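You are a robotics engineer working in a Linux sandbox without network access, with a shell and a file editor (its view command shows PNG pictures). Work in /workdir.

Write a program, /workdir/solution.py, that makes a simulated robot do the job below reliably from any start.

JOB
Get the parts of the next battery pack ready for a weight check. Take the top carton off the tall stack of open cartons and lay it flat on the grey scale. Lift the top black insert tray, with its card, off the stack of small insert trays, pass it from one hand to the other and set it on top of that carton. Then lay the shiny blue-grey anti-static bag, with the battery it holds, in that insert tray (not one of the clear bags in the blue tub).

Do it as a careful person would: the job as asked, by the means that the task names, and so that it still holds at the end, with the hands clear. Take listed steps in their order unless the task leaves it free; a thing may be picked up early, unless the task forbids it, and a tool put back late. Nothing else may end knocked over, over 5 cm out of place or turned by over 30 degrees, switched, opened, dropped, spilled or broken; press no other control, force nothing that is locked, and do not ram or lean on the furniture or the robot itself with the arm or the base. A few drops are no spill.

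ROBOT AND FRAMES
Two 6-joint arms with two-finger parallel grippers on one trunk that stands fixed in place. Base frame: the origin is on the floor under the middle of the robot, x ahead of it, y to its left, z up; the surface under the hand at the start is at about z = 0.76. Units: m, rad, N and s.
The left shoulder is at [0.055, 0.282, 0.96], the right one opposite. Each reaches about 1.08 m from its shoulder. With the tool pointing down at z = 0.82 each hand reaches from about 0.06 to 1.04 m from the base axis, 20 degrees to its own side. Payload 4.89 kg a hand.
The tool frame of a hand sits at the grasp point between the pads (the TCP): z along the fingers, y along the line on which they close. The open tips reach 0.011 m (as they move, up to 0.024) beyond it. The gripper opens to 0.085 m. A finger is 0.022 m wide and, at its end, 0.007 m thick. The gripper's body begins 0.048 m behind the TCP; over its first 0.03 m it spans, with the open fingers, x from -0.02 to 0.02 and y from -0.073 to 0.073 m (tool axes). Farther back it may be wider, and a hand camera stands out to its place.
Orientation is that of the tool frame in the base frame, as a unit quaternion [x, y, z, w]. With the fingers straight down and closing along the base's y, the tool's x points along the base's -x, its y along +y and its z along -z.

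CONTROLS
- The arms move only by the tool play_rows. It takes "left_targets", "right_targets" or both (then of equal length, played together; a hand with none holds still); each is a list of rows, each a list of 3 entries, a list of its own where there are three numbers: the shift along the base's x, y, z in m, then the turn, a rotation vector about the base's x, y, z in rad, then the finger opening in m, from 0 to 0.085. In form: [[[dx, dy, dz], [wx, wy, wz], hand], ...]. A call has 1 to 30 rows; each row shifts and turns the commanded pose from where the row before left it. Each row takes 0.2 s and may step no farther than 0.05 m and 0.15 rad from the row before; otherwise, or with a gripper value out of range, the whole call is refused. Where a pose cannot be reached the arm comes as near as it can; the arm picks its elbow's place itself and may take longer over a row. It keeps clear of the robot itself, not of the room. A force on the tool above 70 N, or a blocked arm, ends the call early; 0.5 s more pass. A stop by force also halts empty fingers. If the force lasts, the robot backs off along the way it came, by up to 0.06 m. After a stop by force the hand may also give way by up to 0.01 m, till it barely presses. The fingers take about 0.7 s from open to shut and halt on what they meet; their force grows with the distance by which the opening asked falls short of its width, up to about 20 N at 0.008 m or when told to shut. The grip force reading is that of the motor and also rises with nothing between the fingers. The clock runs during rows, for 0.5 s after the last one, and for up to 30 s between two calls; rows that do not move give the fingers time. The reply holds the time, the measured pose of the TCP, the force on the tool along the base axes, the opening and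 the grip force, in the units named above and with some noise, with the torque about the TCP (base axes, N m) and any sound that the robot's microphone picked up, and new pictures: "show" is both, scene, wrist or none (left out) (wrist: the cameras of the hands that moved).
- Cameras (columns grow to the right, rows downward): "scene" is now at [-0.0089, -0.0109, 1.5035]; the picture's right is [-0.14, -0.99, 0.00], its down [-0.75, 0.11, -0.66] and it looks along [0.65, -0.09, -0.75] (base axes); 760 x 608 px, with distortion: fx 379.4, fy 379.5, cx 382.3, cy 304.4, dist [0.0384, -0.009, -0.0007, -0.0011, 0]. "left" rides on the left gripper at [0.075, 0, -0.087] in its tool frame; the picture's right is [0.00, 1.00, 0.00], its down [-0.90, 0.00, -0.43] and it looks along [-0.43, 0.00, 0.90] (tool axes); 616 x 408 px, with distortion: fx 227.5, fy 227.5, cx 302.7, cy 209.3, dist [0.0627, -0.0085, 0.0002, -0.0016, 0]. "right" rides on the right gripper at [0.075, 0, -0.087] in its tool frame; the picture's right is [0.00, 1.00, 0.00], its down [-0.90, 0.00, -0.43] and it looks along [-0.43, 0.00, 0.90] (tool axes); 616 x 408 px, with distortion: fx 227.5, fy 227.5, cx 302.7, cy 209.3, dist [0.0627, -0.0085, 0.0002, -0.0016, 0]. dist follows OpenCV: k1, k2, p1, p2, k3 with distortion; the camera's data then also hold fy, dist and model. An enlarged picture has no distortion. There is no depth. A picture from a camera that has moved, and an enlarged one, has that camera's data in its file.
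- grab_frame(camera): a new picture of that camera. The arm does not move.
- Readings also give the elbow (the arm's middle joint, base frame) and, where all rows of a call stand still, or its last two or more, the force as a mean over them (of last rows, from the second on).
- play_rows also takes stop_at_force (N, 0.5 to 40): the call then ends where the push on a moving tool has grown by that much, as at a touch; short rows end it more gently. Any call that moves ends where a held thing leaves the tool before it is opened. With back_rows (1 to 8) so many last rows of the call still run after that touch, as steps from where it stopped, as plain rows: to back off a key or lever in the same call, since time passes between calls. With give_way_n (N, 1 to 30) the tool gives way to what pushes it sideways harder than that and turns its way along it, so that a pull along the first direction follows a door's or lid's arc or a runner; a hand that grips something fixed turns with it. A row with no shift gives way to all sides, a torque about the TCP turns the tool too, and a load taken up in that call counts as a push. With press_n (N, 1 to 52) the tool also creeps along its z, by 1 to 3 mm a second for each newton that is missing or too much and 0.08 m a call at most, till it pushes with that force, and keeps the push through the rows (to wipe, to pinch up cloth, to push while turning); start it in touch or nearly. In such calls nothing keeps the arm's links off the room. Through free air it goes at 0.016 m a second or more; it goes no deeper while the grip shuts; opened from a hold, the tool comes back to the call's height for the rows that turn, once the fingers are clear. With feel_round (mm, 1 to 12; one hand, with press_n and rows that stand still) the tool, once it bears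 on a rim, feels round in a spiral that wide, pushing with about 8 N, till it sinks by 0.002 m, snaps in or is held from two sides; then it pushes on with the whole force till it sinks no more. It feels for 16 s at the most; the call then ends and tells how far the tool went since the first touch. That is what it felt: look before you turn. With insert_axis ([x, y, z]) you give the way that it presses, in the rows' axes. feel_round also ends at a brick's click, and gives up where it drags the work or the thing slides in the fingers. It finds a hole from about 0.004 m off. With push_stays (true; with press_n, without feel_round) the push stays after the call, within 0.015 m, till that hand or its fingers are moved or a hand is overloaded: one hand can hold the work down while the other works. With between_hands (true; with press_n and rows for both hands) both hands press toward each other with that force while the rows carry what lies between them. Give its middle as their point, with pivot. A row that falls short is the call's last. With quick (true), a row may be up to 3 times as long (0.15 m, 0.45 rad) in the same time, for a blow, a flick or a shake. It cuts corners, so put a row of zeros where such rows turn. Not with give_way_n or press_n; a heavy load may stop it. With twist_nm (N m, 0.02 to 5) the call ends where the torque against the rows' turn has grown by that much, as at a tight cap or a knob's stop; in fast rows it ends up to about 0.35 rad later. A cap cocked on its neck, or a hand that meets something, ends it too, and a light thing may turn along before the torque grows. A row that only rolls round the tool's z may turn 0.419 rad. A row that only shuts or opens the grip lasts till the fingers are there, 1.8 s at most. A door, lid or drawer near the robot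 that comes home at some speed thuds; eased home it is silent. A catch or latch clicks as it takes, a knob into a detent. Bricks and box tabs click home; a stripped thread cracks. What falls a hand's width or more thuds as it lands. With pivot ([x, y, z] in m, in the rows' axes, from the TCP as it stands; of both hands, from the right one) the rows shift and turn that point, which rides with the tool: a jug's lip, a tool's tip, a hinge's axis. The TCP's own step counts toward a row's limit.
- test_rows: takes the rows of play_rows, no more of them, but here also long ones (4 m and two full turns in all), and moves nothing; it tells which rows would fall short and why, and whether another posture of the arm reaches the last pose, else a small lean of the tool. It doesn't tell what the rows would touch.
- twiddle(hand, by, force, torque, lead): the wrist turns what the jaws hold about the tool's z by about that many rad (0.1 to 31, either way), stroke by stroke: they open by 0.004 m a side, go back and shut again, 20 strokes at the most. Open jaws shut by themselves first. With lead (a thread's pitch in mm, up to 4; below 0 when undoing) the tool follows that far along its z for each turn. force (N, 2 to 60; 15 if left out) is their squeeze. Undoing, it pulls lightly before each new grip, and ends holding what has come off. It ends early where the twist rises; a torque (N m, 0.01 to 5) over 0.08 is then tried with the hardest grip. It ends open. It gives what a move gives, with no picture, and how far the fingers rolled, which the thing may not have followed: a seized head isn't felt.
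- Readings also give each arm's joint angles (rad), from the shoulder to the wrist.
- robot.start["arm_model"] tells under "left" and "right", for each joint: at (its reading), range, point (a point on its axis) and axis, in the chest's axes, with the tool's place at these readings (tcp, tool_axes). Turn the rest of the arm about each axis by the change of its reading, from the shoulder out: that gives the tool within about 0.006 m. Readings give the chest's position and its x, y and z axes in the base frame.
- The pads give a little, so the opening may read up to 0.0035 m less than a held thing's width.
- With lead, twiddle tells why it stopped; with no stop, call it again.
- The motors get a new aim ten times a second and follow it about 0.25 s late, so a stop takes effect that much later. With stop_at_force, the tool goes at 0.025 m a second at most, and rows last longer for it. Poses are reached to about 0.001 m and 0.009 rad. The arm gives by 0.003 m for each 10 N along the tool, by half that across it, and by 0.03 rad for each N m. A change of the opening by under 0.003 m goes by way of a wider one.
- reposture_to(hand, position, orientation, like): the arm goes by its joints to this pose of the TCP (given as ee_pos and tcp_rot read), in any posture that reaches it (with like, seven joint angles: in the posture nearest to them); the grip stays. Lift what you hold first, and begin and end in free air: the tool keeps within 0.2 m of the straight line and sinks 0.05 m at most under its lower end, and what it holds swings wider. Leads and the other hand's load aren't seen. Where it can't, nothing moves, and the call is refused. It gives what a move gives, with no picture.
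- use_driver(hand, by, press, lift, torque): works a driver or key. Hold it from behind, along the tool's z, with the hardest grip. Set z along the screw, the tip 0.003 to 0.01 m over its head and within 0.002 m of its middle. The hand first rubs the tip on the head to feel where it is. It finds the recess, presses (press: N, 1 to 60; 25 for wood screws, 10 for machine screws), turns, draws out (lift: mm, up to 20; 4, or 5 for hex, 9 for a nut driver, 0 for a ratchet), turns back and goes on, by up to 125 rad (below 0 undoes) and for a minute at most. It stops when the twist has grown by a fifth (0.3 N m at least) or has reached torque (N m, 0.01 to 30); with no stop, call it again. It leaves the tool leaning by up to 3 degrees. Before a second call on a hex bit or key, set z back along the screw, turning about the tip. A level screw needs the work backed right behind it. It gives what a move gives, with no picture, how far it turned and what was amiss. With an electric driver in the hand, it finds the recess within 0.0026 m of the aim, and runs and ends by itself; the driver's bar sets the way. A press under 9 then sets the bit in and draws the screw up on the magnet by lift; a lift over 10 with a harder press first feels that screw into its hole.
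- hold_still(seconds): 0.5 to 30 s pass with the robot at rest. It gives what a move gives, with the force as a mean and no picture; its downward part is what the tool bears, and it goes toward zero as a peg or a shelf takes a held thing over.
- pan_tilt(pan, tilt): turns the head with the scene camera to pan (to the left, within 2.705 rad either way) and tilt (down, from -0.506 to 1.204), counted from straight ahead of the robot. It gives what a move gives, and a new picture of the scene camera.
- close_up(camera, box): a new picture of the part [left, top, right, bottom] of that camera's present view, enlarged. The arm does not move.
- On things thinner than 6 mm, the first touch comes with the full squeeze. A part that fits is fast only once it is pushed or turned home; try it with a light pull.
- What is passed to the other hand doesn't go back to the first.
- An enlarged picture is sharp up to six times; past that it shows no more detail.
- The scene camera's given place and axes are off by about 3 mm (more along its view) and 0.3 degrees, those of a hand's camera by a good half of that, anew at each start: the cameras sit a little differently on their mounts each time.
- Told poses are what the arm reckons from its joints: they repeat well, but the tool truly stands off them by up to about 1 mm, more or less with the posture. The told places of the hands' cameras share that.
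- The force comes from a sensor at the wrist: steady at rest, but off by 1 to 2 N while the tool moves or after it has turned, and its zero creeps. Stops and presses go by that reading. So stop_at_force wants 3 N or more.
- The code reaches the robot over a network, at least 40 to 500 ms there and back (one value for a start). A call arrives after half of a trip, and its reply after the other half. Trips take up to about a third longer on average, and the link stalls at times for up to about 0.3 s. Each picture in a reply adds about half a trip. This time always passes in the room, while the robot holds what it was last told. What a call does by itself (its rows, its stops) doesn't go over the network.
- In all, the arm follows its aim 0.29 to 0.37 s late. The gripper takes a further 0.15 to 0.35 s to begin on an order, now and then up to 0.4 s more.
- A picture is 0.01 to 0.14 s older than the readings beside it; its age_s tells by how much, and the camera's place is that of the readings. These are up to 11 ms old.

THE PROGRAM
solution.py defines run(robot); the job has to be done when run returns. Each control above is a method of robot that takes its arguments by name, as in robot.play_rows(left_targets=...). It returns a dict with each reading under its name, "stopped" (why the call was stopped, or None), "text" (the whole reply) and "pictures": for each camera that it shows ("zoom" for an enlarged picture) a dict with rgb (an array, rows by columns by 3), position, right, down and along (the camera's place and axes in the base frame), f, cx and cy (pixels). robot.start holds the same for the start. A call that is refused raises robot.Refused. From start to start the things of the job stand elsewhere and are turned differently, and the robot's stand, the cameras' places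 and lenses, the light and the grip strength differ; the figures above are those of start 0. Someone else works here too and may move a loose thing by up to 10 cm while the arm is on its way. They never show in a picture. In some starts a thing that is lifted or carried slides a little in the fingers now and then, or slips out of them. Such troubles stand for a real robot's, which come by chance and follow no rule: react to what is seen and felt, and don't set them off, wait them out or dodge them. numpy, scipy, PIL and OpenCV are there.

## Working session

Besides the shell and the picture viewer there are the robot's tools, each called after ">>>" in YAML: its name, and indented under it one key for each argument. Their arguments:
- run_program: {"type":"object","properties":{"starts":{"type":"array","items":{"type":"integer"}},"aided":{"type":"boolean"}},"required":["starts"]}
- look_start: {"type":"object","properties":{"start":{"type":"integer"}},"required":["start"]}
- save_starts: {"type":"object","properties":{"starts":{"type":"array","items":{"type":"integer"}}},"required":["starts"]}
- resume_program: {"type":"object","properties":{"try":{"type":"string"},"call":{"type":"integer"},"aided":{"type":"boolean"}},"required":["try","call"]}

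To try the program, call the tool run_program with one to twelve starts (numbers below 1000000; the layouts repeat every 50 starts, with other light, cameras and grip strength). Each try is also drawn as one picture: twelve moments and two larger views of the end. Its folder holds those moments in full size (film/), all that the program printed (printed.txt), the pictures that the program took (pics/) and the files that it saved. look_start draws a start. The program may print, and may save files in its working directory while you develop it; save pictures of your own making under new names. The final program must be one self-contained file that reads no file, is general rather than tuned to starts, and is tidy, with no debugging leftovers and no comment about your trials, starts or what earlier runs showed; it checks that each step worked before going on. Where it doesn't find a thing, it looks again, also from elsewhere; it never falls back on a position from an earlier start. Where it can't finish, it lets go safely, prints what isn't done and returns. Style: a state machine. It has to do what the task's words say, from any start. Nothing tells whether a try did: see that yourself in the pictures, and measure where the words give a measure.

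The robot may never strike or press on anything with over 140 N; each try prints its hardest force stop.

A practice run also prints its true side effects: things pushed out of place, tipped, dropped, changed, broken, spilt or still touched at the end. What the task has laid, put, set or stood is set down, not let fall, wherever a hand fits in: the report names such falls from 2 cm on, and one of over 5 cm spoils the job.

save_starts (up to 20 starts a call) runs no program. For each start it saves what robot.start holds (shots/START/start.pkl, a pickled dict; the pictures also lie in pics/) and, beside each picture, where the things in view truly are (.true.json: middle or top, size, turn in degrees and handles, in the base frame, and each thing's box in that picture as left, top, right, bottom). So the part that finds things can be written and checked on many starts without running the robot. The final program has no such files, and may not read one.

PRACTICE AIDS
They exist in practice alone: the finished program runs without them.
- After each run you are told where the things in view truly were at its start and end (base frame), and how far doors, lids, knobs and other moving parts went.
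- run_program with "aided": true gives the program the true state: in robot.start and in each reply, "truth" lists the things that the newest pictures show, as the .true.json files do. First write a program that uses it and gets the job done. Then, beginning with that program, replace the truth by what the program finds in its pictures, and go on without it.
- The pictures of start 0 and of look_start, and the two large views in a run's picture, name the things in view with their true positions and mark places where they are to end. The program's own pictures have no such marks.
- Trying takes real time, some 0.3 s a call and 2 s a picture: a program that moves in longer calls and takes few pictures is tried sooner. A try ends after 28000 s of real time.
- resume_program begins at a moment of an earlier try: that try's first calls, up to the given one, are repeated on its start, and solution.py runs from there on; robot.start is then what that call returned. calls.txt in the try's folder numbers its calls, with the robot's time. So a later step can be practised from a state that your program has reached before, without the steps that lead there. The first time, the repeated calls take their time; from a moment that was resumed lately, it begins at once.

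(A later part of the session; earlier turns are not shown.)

```bash
cd /workdir && cat src/e_job.py | head -420
```

```text
# ------------------------------------------------------------- state machine

BENCH_AREA = (np.array([0.55, 0.0, BENCH]), 0.8)
HEAD_TURNS = ((-0.1, 0.85), (0.3, 0.9), (-0.5, 0.95))
HAND_LOOKOUTS = (("right", (0.45, -0.25, 1.12)), ("left", (0.45, 0.12, 1.15)))
LEVEL = (0.006, 0.006, 0, 0, 0, 0.06)   # the spread of a fit for what lies flat at a known height
SURE = 0.48                             # the score that tells a thing from a likeness in an enlarged picture
GLIMPSE = 0.22                          # the score that shows a half hidden thing to be where it was
MOST_VISITS = 7                         # of any one state
MOST_SETBACKS = 16

GRIP_WIDTHS = {"carton": (0.016, 0.024), "tray": (0.002, 0.009), "bag": (0.0007, 0.02)}
STEPS = {"carton": "lay the top carton on the scale",
         "tray": "pass the top insert tray to the other hand and set it on the carton",
         "bag": "lay the anti-static bag in the insert tray"}


class Load:
    """What a hand holds."""

    def __init__(self, hand, grip, taken):
        self.hand = hand
        self.grip = self.first_grip = grip   # the hand's pose in the thing's frame
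        self.taken = taken                   # the hand's pose with the thing on its support


class Job:
    """Each state is a method that does one step, checks it and returns the next state."""

    def __init__(self, robot):
        self.body = Body(robot)
        self.eyes = Eyes(self.body)
        self.troubles = (Setback, robot.Refused)
        self.to_do = list(STEPS)
        self.visits = Counter()
        self.scale = self.carton = self.tray = self.mouth = None   # their poses as last seen
        self.carton_stack = self.tray_stack = None                 # where the top ones lay, once they are lifted
        self.clutter = None                                        # places round the scale that are taken
        self.other_trays = []
        self.load = None
        self.tray_hand = "right"   # the left one from the pass on
        self.bag_hand = None
        self.misses = 0            # pinches of the tray that have failed in a row

    def run(self):
        state = self.find_scale
        while state:
            self.visits[state] += 1
            if self.visits[state] > (MOST_SETBACKS if state == self.recover else MOST_VISITS):
                state = self.finish
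            try:
                state = state()
            except self.troubles as trouble:
                print("Setback in %s: %s" % (state.__name__, trouble))
                state = self.recover

    # The carton

    def find_scale(self):
        for view in self.search():
            for guess in SCALE_LOOKS.find([view], BENCH_AREA, [BENCH + SCALE[2]], 8)[:2]:
                close = [self.eyes.closer(guess.p)]
                score, scale = best_first(SCALE_LOOKS.fit(close, guess.turned(k * np.pi / 2 * UP), LEVEL)
                                          for k in range(4))[0]
                if score > SURE:
                    self.scale, self.clutter = scale, clutter_round(close[0], scale)
                    return self.lay_carton if self.load else self.find_carton
        raise Setback("the scale is nowhere to be seen")

    def find_carton(self):
        tall = BENCH + 6 * CARTON[2]
        for view in self.search():
            for guess in CARTON_LOOKS.find([view], BENCH_AREA, tall + np.arange(0, 0.21, 0.04), 10):
                if guess.p[2] > tall:
                    score, carton = CARTON_LOOKS.fit([self.eyes.closer(guess.p)], guess, (0.005, 0.005, 0.03, 0, 0, 0.05))
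                    if score > SURE:
                        self.carton = carton
                        return self.take_carton
        raise Setback("the tall stack of cartons is nowhere to be seen")

    def take_carton(self):
        body, arm = self.body, self.body.arm["left"]
        self.bring("left", carton_view(self.carton), flip=-1, clear=1.12)
        heights = self.carton.p[2] + np.array([-0.02, 0.0, 0.02])
        view = self.eyes.hand("left")
        found = CARTON_LOOKS.find([view], (self.carton.p, 0.22), heights, 6)
        if not found:
            raise Setback("the hand's camera doesn't show the top carton")
        carton, expected, self.carton = found[0], self.carton, found[0]
        if self.carton_stack and carton.p[2] < self.carton_stack.p[2] - CARTON[2] / 2:
            return self.check_carton
        if carton.apart(expected) > 0.04:
            return self.take_carton

        body.move("left", (carton * carton_grip(SKEWS[0])).shifted(carton.R @ BEFORE_THE_CORNER + 0.07 * UP))
        views = [self.eyes.hand("left"), view]
        score, seen = CARTON_LOOKS.fit(views[:1], carton, LEVEL)
        if score < GLIMPSE or seen.apart(carton) > 0.01:
            raise Setback("the carton has been moved")
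        carton = best_first(CARTON_LOOKS.fit(views, guess, (0.003, 0.003, 0.006, 0, 0, 0.03), 0.003)
                            for guess in (carton, seen))[0][1]

        before, away = carton.R @ BEFORE_THE_CORNER, carton.R @ OFF_THE_STACK
        grips = [grip for grip in map(carton_grip, SKEWS) if arm.solve((carton * grip).turned(-0.12 * UP), -1)]
        grip = self.plan_carton(carton, grips, [carton.shifted(before), carton, carton.shifted(away)])[0].grip
        hold = (carton * grip).shifted(0.001 * UP)
        body.move("left", hold.shifted(before), opening=0.045, step=0.025, wait=2)
        body.move("left", hold, step=0.012)
        self.seize("left", grip)
        self.carton_stack = self.carton_stack or carton
        body.move("left", hold.shifted(away[2] * UP), step=0.01)
        self.check_load()
        body.move("left", hold.shifted(away), step=0.03)
        return self.lay_carton

    def lay_carton(self):
        body, load = self.body, self.load
        plan, via = self.plan_carton(self.carton_stack, [load.grip])
        body.move("left", via, plan.hover, step=0.03)
        found = SCALE_LOOKS.find([self.eyes.hand("left")], (self.scale.p, 0.15), [self.scale.p[2]])
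        self.check_load()
        if found and found[0].apart(self.scale) < 0.025:
            self.scale = Pose(found[0].p, self.scale.R)
        elif found or self.visits[self.lay_carton] == 1:
            raise Setback("the hand's camera doesn't show the scale where the head saw it")

        held, hand = self.held(), body.measured("left")
        score, seen = CARTON_LOOKS.fit([self.eyes.head_on(held.p)], held, (0.008, 0.008, 0, 0, 0, 0.08), 0.008)
        if score > CARTON_LOOKS.good:
            load.grip = held.turned(held.step_to(seen)[1], hand.at([0, 0, 0.015])).inverse() * hand
        plan = self.plan_carton(self.carton_stack, [load.grip])[0]
        body.move("left", plan.hover, step=0.025)
        body.move("left", plan.landing, step=0.012)
        self.load = None
        body.play("left", [(plan.landing * Pose([0, 0, (tip_reach(CARTON[2]) - tip_reach(opening)) / 2]), opening)
                           for opening in np.linspace(0.028, WIDE, 8)])
        body.move("left", plan.sunk, plan.back, step=0.009)
        body.move("left", plan.back.shifted(0.10 * UP))
        return self.check_carton

    def check_carton(self):
        height = self.scale.p[2] + CARTON[2]
        for view in self.views_of(self.scale, "left", at_once=True):
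            for guess in CARTON_LOOKS.find([view], (self.scale.p, 0.2), [height])[:1]:
                carton = CARTON_LOOKS.fit([view], guess, (0.002, 0.002, 0.01, 0.04, 0.04, 0.02), 0.003)[1]
                inside = -box_distance(self.scale.local(carton.p), *SCALE[:2])
                if abs(carton.p[2] - height) < 0.006 and carton.tilt < 0.07 and inside > 0.015:
                    self.carton = carton.levelled().at_height(height)
                    self.to_do.remove("carton")
                    return self.find_tray
        raise Setback("the carton doesn't lie flat on the scale")

    # The insert tray

    def find_tray(self):
        for guess in self.tray_guesses():
            for _ in range(3):
                view = self.look_down(self.tray_hand, guess)
                trays = find_trays([view], (guess.p, 0.22), tilt=0.15) if view else []
                tray = next(filter(self.is_our_tray, trays), None)
                if tray is None:
                    break
                if (np.abs(tray.local(guess.p)) < [0.035, 0.025, 0.05]).all() and abs(np.sin(tray.yaw - guess.yaw)) < 0.3:
                    self.tray = tray.levelled() if tray.tilt < 0.04 else tray
                    if not self.tray_stack:
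                        self.other_trays = [self.tray.shifted(-TRAY[2] * UP)] + [t for t in trays if t is not tray]
                    return self.take_tray
                guess = tray
        raise Setback("the top insert tray is nowhere to be seen")

    def take_tray(self):
        hand, arm = self.tray_hand, self.body.arm[self.tray_hand]
        goals = tray_seats(self.carton, UP) if hand == "left" else self.meeting_way()[1:]
        self.pinch_rim(hand, self.tray.both_ways(arm.homeward), goals)
        self.tray_stack = self.tray_stack or self.tray
        lifted = self.held().levelled().at_height(self.tray.at(footprint(TRAY))[:, 2].max() + CARRY_GAP)
        self.body.move(hand, lifted * self.load.grip, step=0.008)
        self.sight_held_tray()
        return self.set_tray if hand == "left" else self.pass_tray

    def pass_tray(self):
        body = self.body
        self.follow_carton(self.eyes.head_on(self.carton.p))
        front, meeting = self.meeting_way()
        self.carry(TRAY, *([front] if self.held().p[0] > front.p[0] + 0.03 else []), meeting)
        self.level_tray(meeting)
        self.bring("left", (meeting.turned(np.pi * UP) * rim_grip(1)).shifted(meeting.R @ [-0.03, 0.03, 0.07]))
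        seen = find_trays([self.eyes.hand("left")], (meeting.p, 0.09), tilt=0.15)
        tray = self.sight_held_tray().turned(np.pi * self.held().R[:, 2])
        if not seen:
            raise Setback("the left hand's camera doesn't show the tray and its card")
        if np.linalg.norm(seen[0].p - tray.p) > 0.006:
            tray = seen[0].both_ways(tray.R[:, 0])[0]

        self.pinch_rim("left", [tray], tray_seats(self.carton, UP))
        self.load.taken = self.load.taken.shifted(-CARRY_GAP * UP)
        body.grip("right", RIM_OPENING)
        self.check_load()
        self.tray_hand = "left"
        body.move("right", body.pose["right"] * Pose([0, 0, -0.03]), step=0.01)
        body.move("right", body.pose["right"] * Pose([0.06, 0, -0.05]))
        return self.set_tray

    def set_tray(self):
        body = self.body
        body.park("right")
        self.follow_carton(self.eyes.head_on(self.carton.p))
        seat = self.choose_seat(tray_seats(self.carton, self.sight_held_tray().R[:, 0]))
        self.carry(TRAY, seat)
        self.level_tray(seat.shifted(CARRY_GAP * UP))
        if self.follow_carton(self.eyes.latest[1]):
            return self.set_tray
        body.feel("left", seat.shifted(0.0015 * UP) * self.load.grip)
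        self.tray, self.load = seat, None
        body.let_go("left")
        return self.check_tray

    def check_tray(self):
        for view in self.views_of(self.carton, "left"):
            for tray in find_trays([view], (self.carton.p, 0.1), tilt=0.1)[:1]:
                self.tray = tray.levelled()
                off = np.abs(self.carton.local(tray.p) - TRAY[2] * UP)
                if (off > [0.03, 0.02, 0.006]).any() or tray.tilt > 0.08 or abs(np.sin(tray.yaw - self.carton.yaw)) > 0.3:
                    raise Setback("the tray doesn't sit squarely on the carton")
                self.to_do.remove("tray")
                return self.find_bag
        raise Setback("the tray isn't on the carton")

    # The bag

    def find_bag(self):
        for view in self.search():
            guess = self.see_mouth(view, BENCH_AREA)
            hands = [hand for hand in reversed(HANDS) if guess and self.reaches_tray(hand, guess)]
            for hand in hands:
                bag = guess * Pose([MOUTH_SPOT - BAG[0] / 2, 0, 0])
                close = self.look_down(hand, bag, 0.18)
                mouth = close and self.see_mouth(close, (bag.p, 0.2))
                if mouth:
                    self.mouth, self.bag_hand = mouth, hand
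                    return self.take_bag
        raise Setback("the anti-static bag is nowhere to be seen")

    def take_bag(self):
        body, hand, mouth = self.body, self.bag_hand, self.mouth
        grip = mouth_grip(body.arm[hand], mouth, self.tray)
        if grip is None:
            raise Setback("the bag's mouth is out of the %s hand's reach" % hand)
        body.travel(hand, (mouth * grip).shifted(0.035 * UP), clear=mouth.p[2] + 0.09)
        seen = self.see_mouth(self.eyes.hand(hand), (mouth.p, 0.2), toward=mouth.R[:, 0])
        if seen is None or seen.apart(mouth) > 0.008:
            raise Setback("the bag has been moved")
        body.move(hand, (mouth * grip).shifted(0.025 * UP), opening=MOUTH_OPENING, wait=2)
        body.move(hand, (mouth * grip).shifted(0.005 * UP), step=0.01)
        if not body.feel(hand, (mouth * grip).shifted(-0.008 * UP)):
            raise Setback("the fingers found nothing firm under the bag")
        self.seize(hand, grip)
        body.move(hand, (mouth * grip).shifted(0.012 * UP), step=0.006)
        self.check_load()
        body.move(hand, *(pose * grip for pose in peeled(mouth)), step=0.012)
        self.check_load()
        return self.lay_bag

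    def lay_bag(self):
        body, hand, grip = self.body, self.load.hand, self.load.grip
        self.carry(HANGING_BAG, peeled(self.choose_seat(mouth_seats(self.tray, self.held().R[:, 0])))[-1])
        views = [self.eyes.hand(hand)]
        self.check_load()
        guesses = self.tray.both_ways(UP) + TRAY_LOOKS.find(views, (self.tray.p, 0.14), [self.tray.p[2]])
        score, tray = best_first(TRAY_LOOKS.fit(views, guess, LEVEL) for guess in guesses)[0]
        if score < GLIMPSE:
            raise Setback("the hand's camera doesn't show the tray under the bag")
        expected, self.tray = self.tray, tray
        if tray.apart(expected) > 0.02:
            return self.lay_bag
        seat = mouth_seats(tray, self.held().R[:, 0])[0]
        body.move(hand, *(pose * grip for pose in peeled(seat)[::-1] + [seat]), step=0.012)
        self.load = None
        body.grip(hand, 0.04)
        body.move(hand, (seat * grip).shifted(0.05 * UP), step=0.012)
        return self.check_bag

    def check_bag(self):
        for view in self.views_of(self.tray, self.bag_hand):
            found = find_bag(view, (self.tray.p, 0.2), self.tray.p[2] - TRAY_DEPTH / 2)
            if found:
                if box_distance(self.tray.local(found[1]), *TRAY[:2]).max() > 0.006:
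                    raise Setback("the bag hangs over the tray's rim")
                self.to_do.remove("bag")
                return self.finish
        raise Setback("the bag isn't in the tray")

    # After a setback, and at the end

    def recover(self):
        """Frees the empty hands and goes on from whatever is still held."""
        body, thing = self.body, self.to_do[0]
        body.rest()
        if self.load and not self.holding():
            if thing == "tray":
                self.tray = self.held().shifted(-CARRY_GAP * UP)
            self.load = None
        for hand in self.free_hands():
            if not body.parked(hand):
                body.let_go(hand)
        if not self.load:
            return {"carton": self.find_scale if not self.carton_stack else self.find_carton,
                    "tray": self.find_tray, "bag": self.find_bag}[thing]
        body.park(self.free_hands()[0])
        if thing == "carton":
            body.move("left", self.load.taken.shifted(self.carton_stack.R @ OFF_THE_STACK), step=0.03)
            return self.find_scale
        if thing == "tray":
            self.tray_hand = self.load.hand
            return self.set_tray if self.tray_hand == "left" else self.pass_tray
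        self.carry(HANGING_BAG, self.mouth)
        return self.lay_bag

    def finish(self):
        """Puts back what is still held, takes the hands clear and tells what isn't done."""
        for step in [self.put_back] + [lambda hand=hand: self.body.park(hand) for hand in HANDS]:
            try:
                step()
            except self.troubles as trouble:
                print("Setback in finish: %s" % trouble)
        print("Not done: %s." % "; ".join(STEPS[thing] for thing in self.to_do) if self.to_do else "The job is done.")

    # Looking

    def search(self):
        """Views of the bench from one place after another: the head's first, then those of the empty hands."""
        for hand in self.free_hands():
            self.body.park(hand)
        for pan, tilt in HEAD_TURNS:
            yield self.eyes.head(pan, tilt)
            for hand in self.free_hands():
                self.body.park(hand)
        for hand, place in () if self.load else HAND_LOOKOUTS:
            self.bring(hand, tool(place, -UP, heading(np.pi / 2)))
            yield self.eyes.hand(hand)

    def look_down(self, hand, thing, height=0.2):
        """The hand's view of a thing from above; None out of reach."""
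        body, arm = self.body, self.body.arm[hand]
        toward = arm.homeward if body.parked(hand) else arm.homeward / 2 + body.pose[hand].R[:, 0]
        pose = view_from_above(arm, thing, height, toward)
        if pose is None:
            return None
        self.bring(hand, pose)
        return self.eyes.hand(hand)

    def views_of(self, thing, first, at_once=False):
        """Views of a thing by one hand and then the other; at once means from where the first one is."""
        if at_once:
            yield self.eyes.hand(first)
        for hand in sorted(HANDS, key=lambda hand: hand != first):
            view = self.look_down(hand, thing)
            if view:
                yield view

    def tray_guesses(self):
        """Places to look for the tray: where it was last, then wherever a card shows."""
        if self.tray:
            yield self.tray
        for view in self.search():
            cards = CARD_LOOKS.find([view], BENCH_AREA, CARD_HEIGHTS, 10)
            for card in sorted(cards, key=self.tray.apart if self.tray else lambda card: -card.p[2])[:3]:
                yield card

    def is_our_tray(self, tray):
        """Till it is lifted that is the one on a stack, and later the one that wasn't there before."""
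        if not self.tray_stack:
            return tray.p[2] > BENCH + 1.5 * TRAY[2]
        return all(tray.apart(other) > 0.035 or tray.p[2] > other.p[2] + TRAY[2] / 2 for other in self.other_trays)

    def sight_held_tray(self):
        """Sees how the tray has slid in the fingers, and gives its pose."""
        load = self.load
        views = [self.eyes.hand(load.hand)]
        self.check_load()
        hand, held = self.body.measured(load.hand), self.held()
        guesses = held.both_ways(UP) + (hand * load.first_grip.inverse()).both_ways(UP)
        fits = [TRAY_LOOKS.fit(views, guess, (0.0015, 0, 0.001, 0, 0.07, 0), 0.004, hand * Pose([0, 0, 0.02]))
                for guess in guesses]
        load.grip = best_first(fits)[0][1].both_ways(held.R[:, 0])[0].inverse() * hand
        return self.held()

    def follow_carton(self, view):
        """Takes note if the view shows the carton elsewhere than it was; tells whether it does."""
        for carton in CARTON_LOOKS.find([view], (self.carton.p, 0.22), [self.carton.p[2]])[:1]:
            if carton.apart(self.carton) > 0.006 + 0.025 * np.linalg.norm(carton.p - view.camera.p):
                self.scale = carton * self.carton.inverse() * self.scale
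                self.carton = carton
                return True
        return False

    def see_mouth(self, view, area, toward=None):
        """The spot at which to pinch the bag, on what bears it and with x out of the mouth; or None."""
        found = find_bag(view, area, BENCH + BAG[2])
        floor = found and self.floor_at(found[0].p)
        if found and floor > BENCH:
            found = find_bag(view, area, floor + BAG[2])
        if not found:
            return None
        bag, edge = found
        if toward is None:
            bag = max(bag.both_ways(UP), key=lambda way: mouth_shine(view, way, edge))
        else:
            bag = bag.both_ways(toward)[0]
        local = bag.local(edge)
        end = np.median(local[(local[:, 0] > 0) & (np.abs(local[:, 1]) < 0.015), 0])
        mouth = bag * Pose([end - MOUTH_SPOT, 0, 0])
        return mouth.at_height(self.floor_at(mouth.p))

    # Holding and carrying

    def free_hands(self):
        return [hand for hand in HANDS if not self.load or hand != self.load.hand]

    def things(self):
```

```bash
cd /workdir && sed -n 420,530p src/e_job.py; cat src/d_plan.py
```

```text
    def things(self):
        """What is known to lie where the tray and the bag are carried, as (pose, size)."""
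        flap = self.carton * Pose([(CARTON[0] + FLAP[0]) / 2, 0, 0])
        trays = self.other_trays + ([] if "tray" in self.to_do else [self.tray])
        return [(self.scale, SCALE), (self.carton, CARTON), (flap, FLAP)] + [(tray, TRAY) for tray in trays]

    def floor_at(self, point):
        """The height of what a fingertip meets at the point."""
        return floor_under(point, [(pose.shifted(-TRAY_DEPTH * UP) if size is TRAY else pose, size)
                                   for pose, size in self.things()])

    def bring(self, hand, pose, **way):
        """Takes an open hand to the pose, with the other one out of its way unless it holds something."""
        for other in self.free_hands():
            if other != hand:
                self.body.park(other)
        self.body.travel(hand, pose, opening=WIDE, **way)

    def holding(self):
        least, most = GRIP_WIDTHS[self.to_do[0]]
        return least < self.body.width(self.load.hand) < most

    def held(self):
        return self.body.measured(self.load.hand) * self.load.grip.inverse()

    def seize(self, hand, grip):
        """Shuts the fingers and makes sure by their width that they hold the thing whose turn it is."""
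        least, most = GRIP_WIDTHS[self.to_do[0]]
        if not least < self.body.grip(hand, 0.0) < most:
            raise Setback("the %s hand got no proper hold of the %s" % (hand, self.to_do[0]))
        self.load = Load(hand, grip, self.body.pose[hand])

    def check_load(self):
        if not self.holding():
            raise Setback("the %s has slipped out of the fingers" % self.to_do[0])

    def plan_carton(self, stack, grips, before=()):
        """The best plan that the arm can follow after the carton's poses before, and the pose by which it goes there."""
        body, arm = self.body, self.body.arm["left"]
        for plan in carton_plans(arm, self.scale, self.clutter, stack, grips):
            start = [body.pose["left"]] + [pose * plan.grip for pose in before]
            for via in (sloped_like(plan.hover, start[-1]), sloped_like(start[-1], plan.hover)):
                way = start + [via, plan.hover, plan.landing, plan.sunk, plan.back, plan.back.shifted(0.10 * UP)]
                if arm.follows(way, -1) and body.can_go("left", *way[1:]):
                    return plan, via
        raise Setback("the left hand has no way to lay the carton on the scale")

    def meeting_way(self):
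        return meeting_way(self.body.arm.values(), self.tray_stack or self.tray, self.carton, self.things())

    def pinch_rim(self, hand, trays, goals):
        """Pinches the tray's rim, at another spot after two misses."""
        body = self.body
        pinches = rim_pinches(body.arm[hand], trays, goals, self.things())[:2]
        if not pinches:
            raise Setback("the %s hand has no way to pinch the tray" % hand)
        pose, grip = pinches[self.misses // 2 % len(pinches)]
        self.misses += 1
        body.travel(hand, pose * Pose([0, 0, -0.03]), opening=RIM_OPENING, clear=pose.p[2] + 0.06)
        body.rest()
        if body.feel(hand, pose):
            if np.linalg.norm(body.pose[hand].p - pose.p) > 0.003:
                raise Setback("a finger has met something beside the rim")
            body.move(hand, body.pose[hand] * Pose([0, 0, -0.001]))
        self.seize(hand, grip)
        self.misses = 0

    def level_tray(self, goal):
        """Brings the held tray to the level goal, making up for any slide in the fingers."""
        for _ in range(3):
            tilt = self.sight_held_tray().tilt
            self.body.move(self.load.hand, goal * self.load.grip, step=0.01)
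            if tilt < 0.05:
                return

    def carry(self, size, *goals):
        """Takes the held thing through the goals, low over whatever lies on the way."""
        way = [pose * self.load.grip for pose in low_way([self.held().levelled(), *goals], size, self.things())]
        self.body.move(self.load.hand, way[0], step=0.01)
        self.body.sweep(self.load.hand, way[1:])
        self.check_load()

    def choose_seat(self, seats):
        """The first of the held thing's seats that its hand gets to."""
        hand = self.load.hand
        for seat in seats:
            way = [(seat * self.load.grip).at_height(self.body.pose[hand].p[2]), seat * self.load.grip]
            if self.body.arm[hand].follows([self.body.pose[hand]] + way) and self.body.can_go(hand, *way):
                return seat
        raise Setback("the %s hand can't bring the %s to its place" % (hand, self.to_do[0]))

    def put_back(self):
        """Sets a held thing down where it was taken."""
        if self.load:
            body, hand, taken = self.body, self.load.hand, self.load.taken
            height = max(body.pose[hand].p[2], taken.p[2] + 0.02, BENCH + 0.12)
            body.move(hand, body.pose[hand].at_height(height), taken.at_height(height), taken.shifted(0.01 * UP), step=0.02)
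            body.feel(hand, taken)
            self.load = None
            body.let_go(hand)

    def reaches_tray(self, hand, mouth):
        return mouth_grip(self.body.arm[hand], mouth, self.tray) is not None


def run(robot):
    Job(robot).run()
# ------------------------------------------------------------------ planning

CARTON_BITE = 0.022      # how far the fingers reach over the carton's corner
CARTON_SLOPE = 0.26      # the carton's slope as it first meets the scale
SKEWS = (0.5, 0.7, 0.85, 0.95, 1.05)   # angles between the carton's length and the hand that holds it
BEFORE_THE_CORNER = (-0.05, 0.02, 0.0)  # whence the hand slides on to the carton, in the carton's frame
OFF_THE_STACK = (-0.07, -0.17, 0.02)   # the carton's first move, in its own frame
RIM_SPOT = 0.060         # from the middle of a long rim to where a hand pinches it
RIM_OPENING = 0.021      # of the fingers that go down on both sides of the rim
MOUTH_SPOT = 0.0062      # from the bag's cut edge to where a hand pinches it
MOUTH_OPENING = 0.05     # of the fingers that gather the film there
HANGING_BAG = (0.09, 0.09, 0.088)      # the room that the bag takes under the fingertips
CARRY_GAP = 0.022        # the room kept under a carried thing


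def carton_grip(skew):
    """The level hand that holds the near left corner by the carton's thickness, in the carton's frame."""
    fingers = heading(-skew)
    corner = np.array([-CARTON[0], CARTON[1], -CARTON[2]]) / 2
    inward = 0.011 * (1 - skew / (np.pi / 4)) * np.cross(fingers, UP)
    return tool(corner + inward + (CARTON_BITE - tip_reach(CARTON[2])) * fingers, fingers, -UP)


def carton_view(carton):
    """The left hand's pose for a look at the corner that it is to take."""
    return (carton * carton_grip(0)).turned(0.5 * carton.R[:, 1]).shifted(carton.R @ [-0.06, 0, 0.10])


def carton_distance(points):
    """The distance of points in the carton's frame from the carton with its open flap."""
    return box_distance(points - [FLAP[0] / 2, 0, 0], CARTON[0] + FLAP[0], CARTON[1])


def carton_seat(scale, yaw, grip, aim):
    """The carton's pose on the scale, nearest to the aim, that leaves the button free and the lower finger room."""
    along, across = np.meshgrid(np.arange(-0.046, 0.03, 0.002), np.arange(-0.046, 0.047, 0.002))
    level = Pose.flat(*scale.p + CARTON[2] * UP, yaw)
    shifts = np.column_stack([along.ravel(), across.ravel(), np.zeros(along.size)])
    button = level.local(scale.at(TARE_BUTTON)) - shifts
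    fits = carton_distance(button) > 0.019
    for side in (-0.011, 0.0, 0.011):
        finger = scale.local(level.at(shifts + grip.at([side, 0, tip_reach(CARTON[2])])))
        fits &= box_distance(finger, SCALE[0], SCALE[1], 0.016) > 0
    if not fits.any():
        return None
    places = level.at(shifts[fits])
    return Pose(places[np.linalg.norm(places - aim, axis=1).argmin()], level.R)


@dataclass
class CartonPlan:
    """A grip, and the hand's poses as the carton is laid down."""
    grip: Pose
    hover: Pose
    landing: Pose   # the sloping carton's far side meets the scale
    sunk: Pose      # the open hand has let the held corner down
    back: Pose      # the lower finger is out from under it


def carton_plan(scale, seat, grip):
    level = seat * grip
    ahead, hinge = level.R[:, 2], np.cross(UP, level.R[:, 2])
    under = seat.at(footprint((1.1 * CARTON[0], CARTON[1]), 0.005) + [0.05 * CARTON[0], 0, -CARTON[2]])
    borne = under[box_distance(scale.local(under), SCALE[0], SCALE[1], 0.016) < 0]
    edge = borne[(borne @ ahead).argmax()]
    dip = ((under - edge) @ ahead).max() * np.sin(CARTON_SLOPE)
    landing = level.turned(CARTON_SLOPE * hinge, edge).shifted((0.002 + max(0.0, dip - SCALE[2])) * UP)
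    opened = landing * Pose([0, 0, (tip_reach(CARTON[2]) - tip_reach(WIDE)) / 2])
    lip = opened.at([0, WIDE / 2, tip_reach(WIDE) - 0.015])
    sunk = opened.turned(0.23 * hinge, lip).shifted((scale.p[2] - 0.003 - lip[2]) * UP)
    return CartonPlan(grip, landing.shifted(0.06 * UP), landing, sunk, sunk.shifted(-0.035 * ahead))


def carton_plans(arm, scale, clutter, stack, grips):
    """The plans that leave the wrist room, first those that lay the carton most centrally and clear of the clutter."""
    plans = []
    for grip, yaw, shift in product(grips, np.radians(np.arange(-100, 61, 4)), ([0, 0, 0], [0.03, -0.015, 0])):
        seat = carton_seat(scale, yaw, grip, scale.p + shift)
        plan = seat and carton_plan(scale, seat, grip)
        solved = plan and arm.solve(plan.landing, -1, 0.02)
        if solved:
            wrist = solved[1]
            room = min(wrist[:, 0].min() - 0.06, np.linalg.norm((wrist - arm.base)[:, :2], axis=1).min() - 0.17)
            if room > 0 and box_distance(stack.local(wrist), CARTON[0], CARTON[1]).min() > 0.09:
                cost = seat.apart(scale) + 0.004 * abs(wrap(yaw - stack.yaw)) + 0.1 * max(0.0, 0.25 - wrist[:, 0].min())
                spots = seat.local(clutter)
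                cost += 0.003 * np.count_nonzero((carton_distance(spots) < 0.02) & (spots[:, 0] > 0))
                plans.append((-cost, plan))
    return [plan for _, plan in best_first(plans)]


def sloped_like(hand, other):
    """The hand that holds the carton, with its fingers sloping as much as the other pose's."""
    sine = other.R[2, 2]
    return tool(hand.p, np.sqrt(1 - sine ** 2) * unit(hand.R[:, 2] * [1, 1, 0]) + sine * UP, -UP)


def floor_under(points, things, margin=0.0):
    """The height of the highest of the things, given as (pose, size), under or near the points."""
    return max([BENCH] + [pose.p[2] for pose, size in things
                          if box_distance(pose.local(points), *size[:2]).min() < margin])


def low_way(poses, size, things):
    """A carried thing's way through the level poses in short steps, each just clear of what lies beneath."""
    way = poses[:1]
    for start, goal in zip(poses, poses[1:]):
        way += between(start, goal, 1 + int(max(start.apart(goal) / 0.018, abs(wrap(goal.yaw - start.yaw)) / 0.09)))
    heights = np.array([floor_under(pose.at(footprint(size)), things, 0.03) for pose in way]) + size[2] + CARRY_GAP
    heights[0] = max(heights[0], way[0].p[2])
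    steps = np.arange(len(way))
    return [pose.at_height((heights - 0.012 * np.abs(steps - i)).max()) for i, pose in enumerate(way)]


def rim_grip(side, lean=0.0):
    """The hand that pinches a long rim near the tray's +x end, in the tray's frame.

    Its camera is outward, and it leans outward along the rim where that is needed for the reach.
    """
    tips = np.array([RIM_SPOT, side * TRAY_RIM, 0.0015 + 0.011 * lean - TRAY_DEPTH])
    return tool(tips + tip_reach(0.0) * UP, -UP, heading(-np.pi / 2)).turned([0, lean, 0], tips)


def rim_pinches(arm, trays, goals, things):
    """The pinches (hand, grip) with room for the fingers from which the tray gets to one of the goals.

    Those with the least lean come first, among them those on the nearer rim, in the order of the tray's given poses.
    """
    pinches = []
    for upright, lean, rim, tray in product((False, True), (0.0, 0.15, 0.3), (-1, 1), trays):
        side = rim * np.copysign(1, tray.R[:, 1] @ arm.outward(tray.p))
        grip = rim_grip(side, lean)
        tips = tray.at(grip.at([0, 0, tip_reach(0.0)]))
        hand = (tray * grip).turned(upright * tray.step_to(tray.levelled())[1], tips)
        outer_finger = tray.at(footprint((0.022, 0.008)) + [RIM_SPOT, side * (TRAY_RIM + 0.014), 0])
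        overshot = [(goal * grip).shifted(0.015 * arm.outward(goal.p) + CARRY_GAP * UP) for goal in goals]
        if floor_under(outer_finger, things, 0.003) < max(tips[2], BENCH + 0.001) and any(
                arm.follows([hand, hand.shifted(0.04 * UP), pose]) for pose in overshot):
            pinches.append((hand, grip))
    return pinches


def meeting_way(arms, stack, carton, things):
    """The tray's poses in front of its stack and where the hands meet: over free bench, or else over the carton."""
    def between_hands(x, y, floor):
        out = sum(arm.outward(np.array([x, y, floor])) for arm in arms)
        return Pose.flat(x, y, floor + CARRY_GAP + TRAY[2], np.arctan2(out[1], out[0]) - np.pi / 2)

    x, y = stack.p[0] - 0.28, stack.p[1]
    for back, left in sorted(product((0.0, 0.05, 0.1, 0.15), (-0.05, 0.0, 0.05, 0.1)), key=np.linalg.norm):
        place = between_hands(x - back, y + left, BENCH)
        if floor_under(place.at(footprint(TRAY)), things, 0.035) == BENCH:
            return place, place
    return between_hands(max(x, carton.p[0]), y, BENCH), between_hands(*carton.p)


def tray_seats(carton, toward):
    return carton.shifted(TRAY[2] * UP).both_ways(toward)


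def mouth_seats(tray, toward):
    """Where the fingertips let go of the bag's mouth so that the bag lies in the middle of the tray."""
    return [way * Pose([BAG[0] / 2 - 0.01, 0, 0.004 - TRAY_DEPTH]) for way in tray.both_ways(toward)]


def mouth_grip(arm, mouth, tray):
    """The hand that pinches the bag's mouth and can bring it to the tray, in the mouth's frame; or None."""
    for side in (-1, 1):
        grip = tool(tip_reach(0.0) * UP, -UP, heading(side * np.pi / 2))
        for seat in mouth_seats(tray, mouth.R[:, 0]):
            if arm.follows([pose * grip for pose in (mouth, peeled(mouth)[-1], peeled(seat)[-1], seat)]):
                return grip
    return None


def peeled(mouth):
    """The mouth's poses on an arc that stands the bag up without dragging it, till it hangs free."""
    return [mouth * Pose([-back, 0, up]) for back, up in ((0.0075, 0.04), (0.025, 0.07), (0.025, HANGING_BAG[2] + CARRY_GAP))]


def view_from_above(arm, thing, height, toward):
    """A pose that puts the hand's camera over an end of a thing, if it can the one toward a direction; or None.

    Far out the hand leans back, which keeps its wrist from under the shelf.
    """
    out = arm.outward(thing.p)
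    for lean in np.arange(np.interp(thing.p[0], [0.72, 0.85], [0.0, 0.2]), 0.61, 0.1):
        for way in thing.levelled().both_ways(toward):
            R = turn(lean * np.cross(out, UP)) @ tool(way.p, -UP, -way.R[:, 1]).R
            pose = Pose(way.at([0.075, 0, height]) - height * max(0.0, lean - 0.2) * out - R @ HAND_CAMERA, R)
            if arm.solve(pose, spare=0.015) is not None:
                return pose
    return None
```

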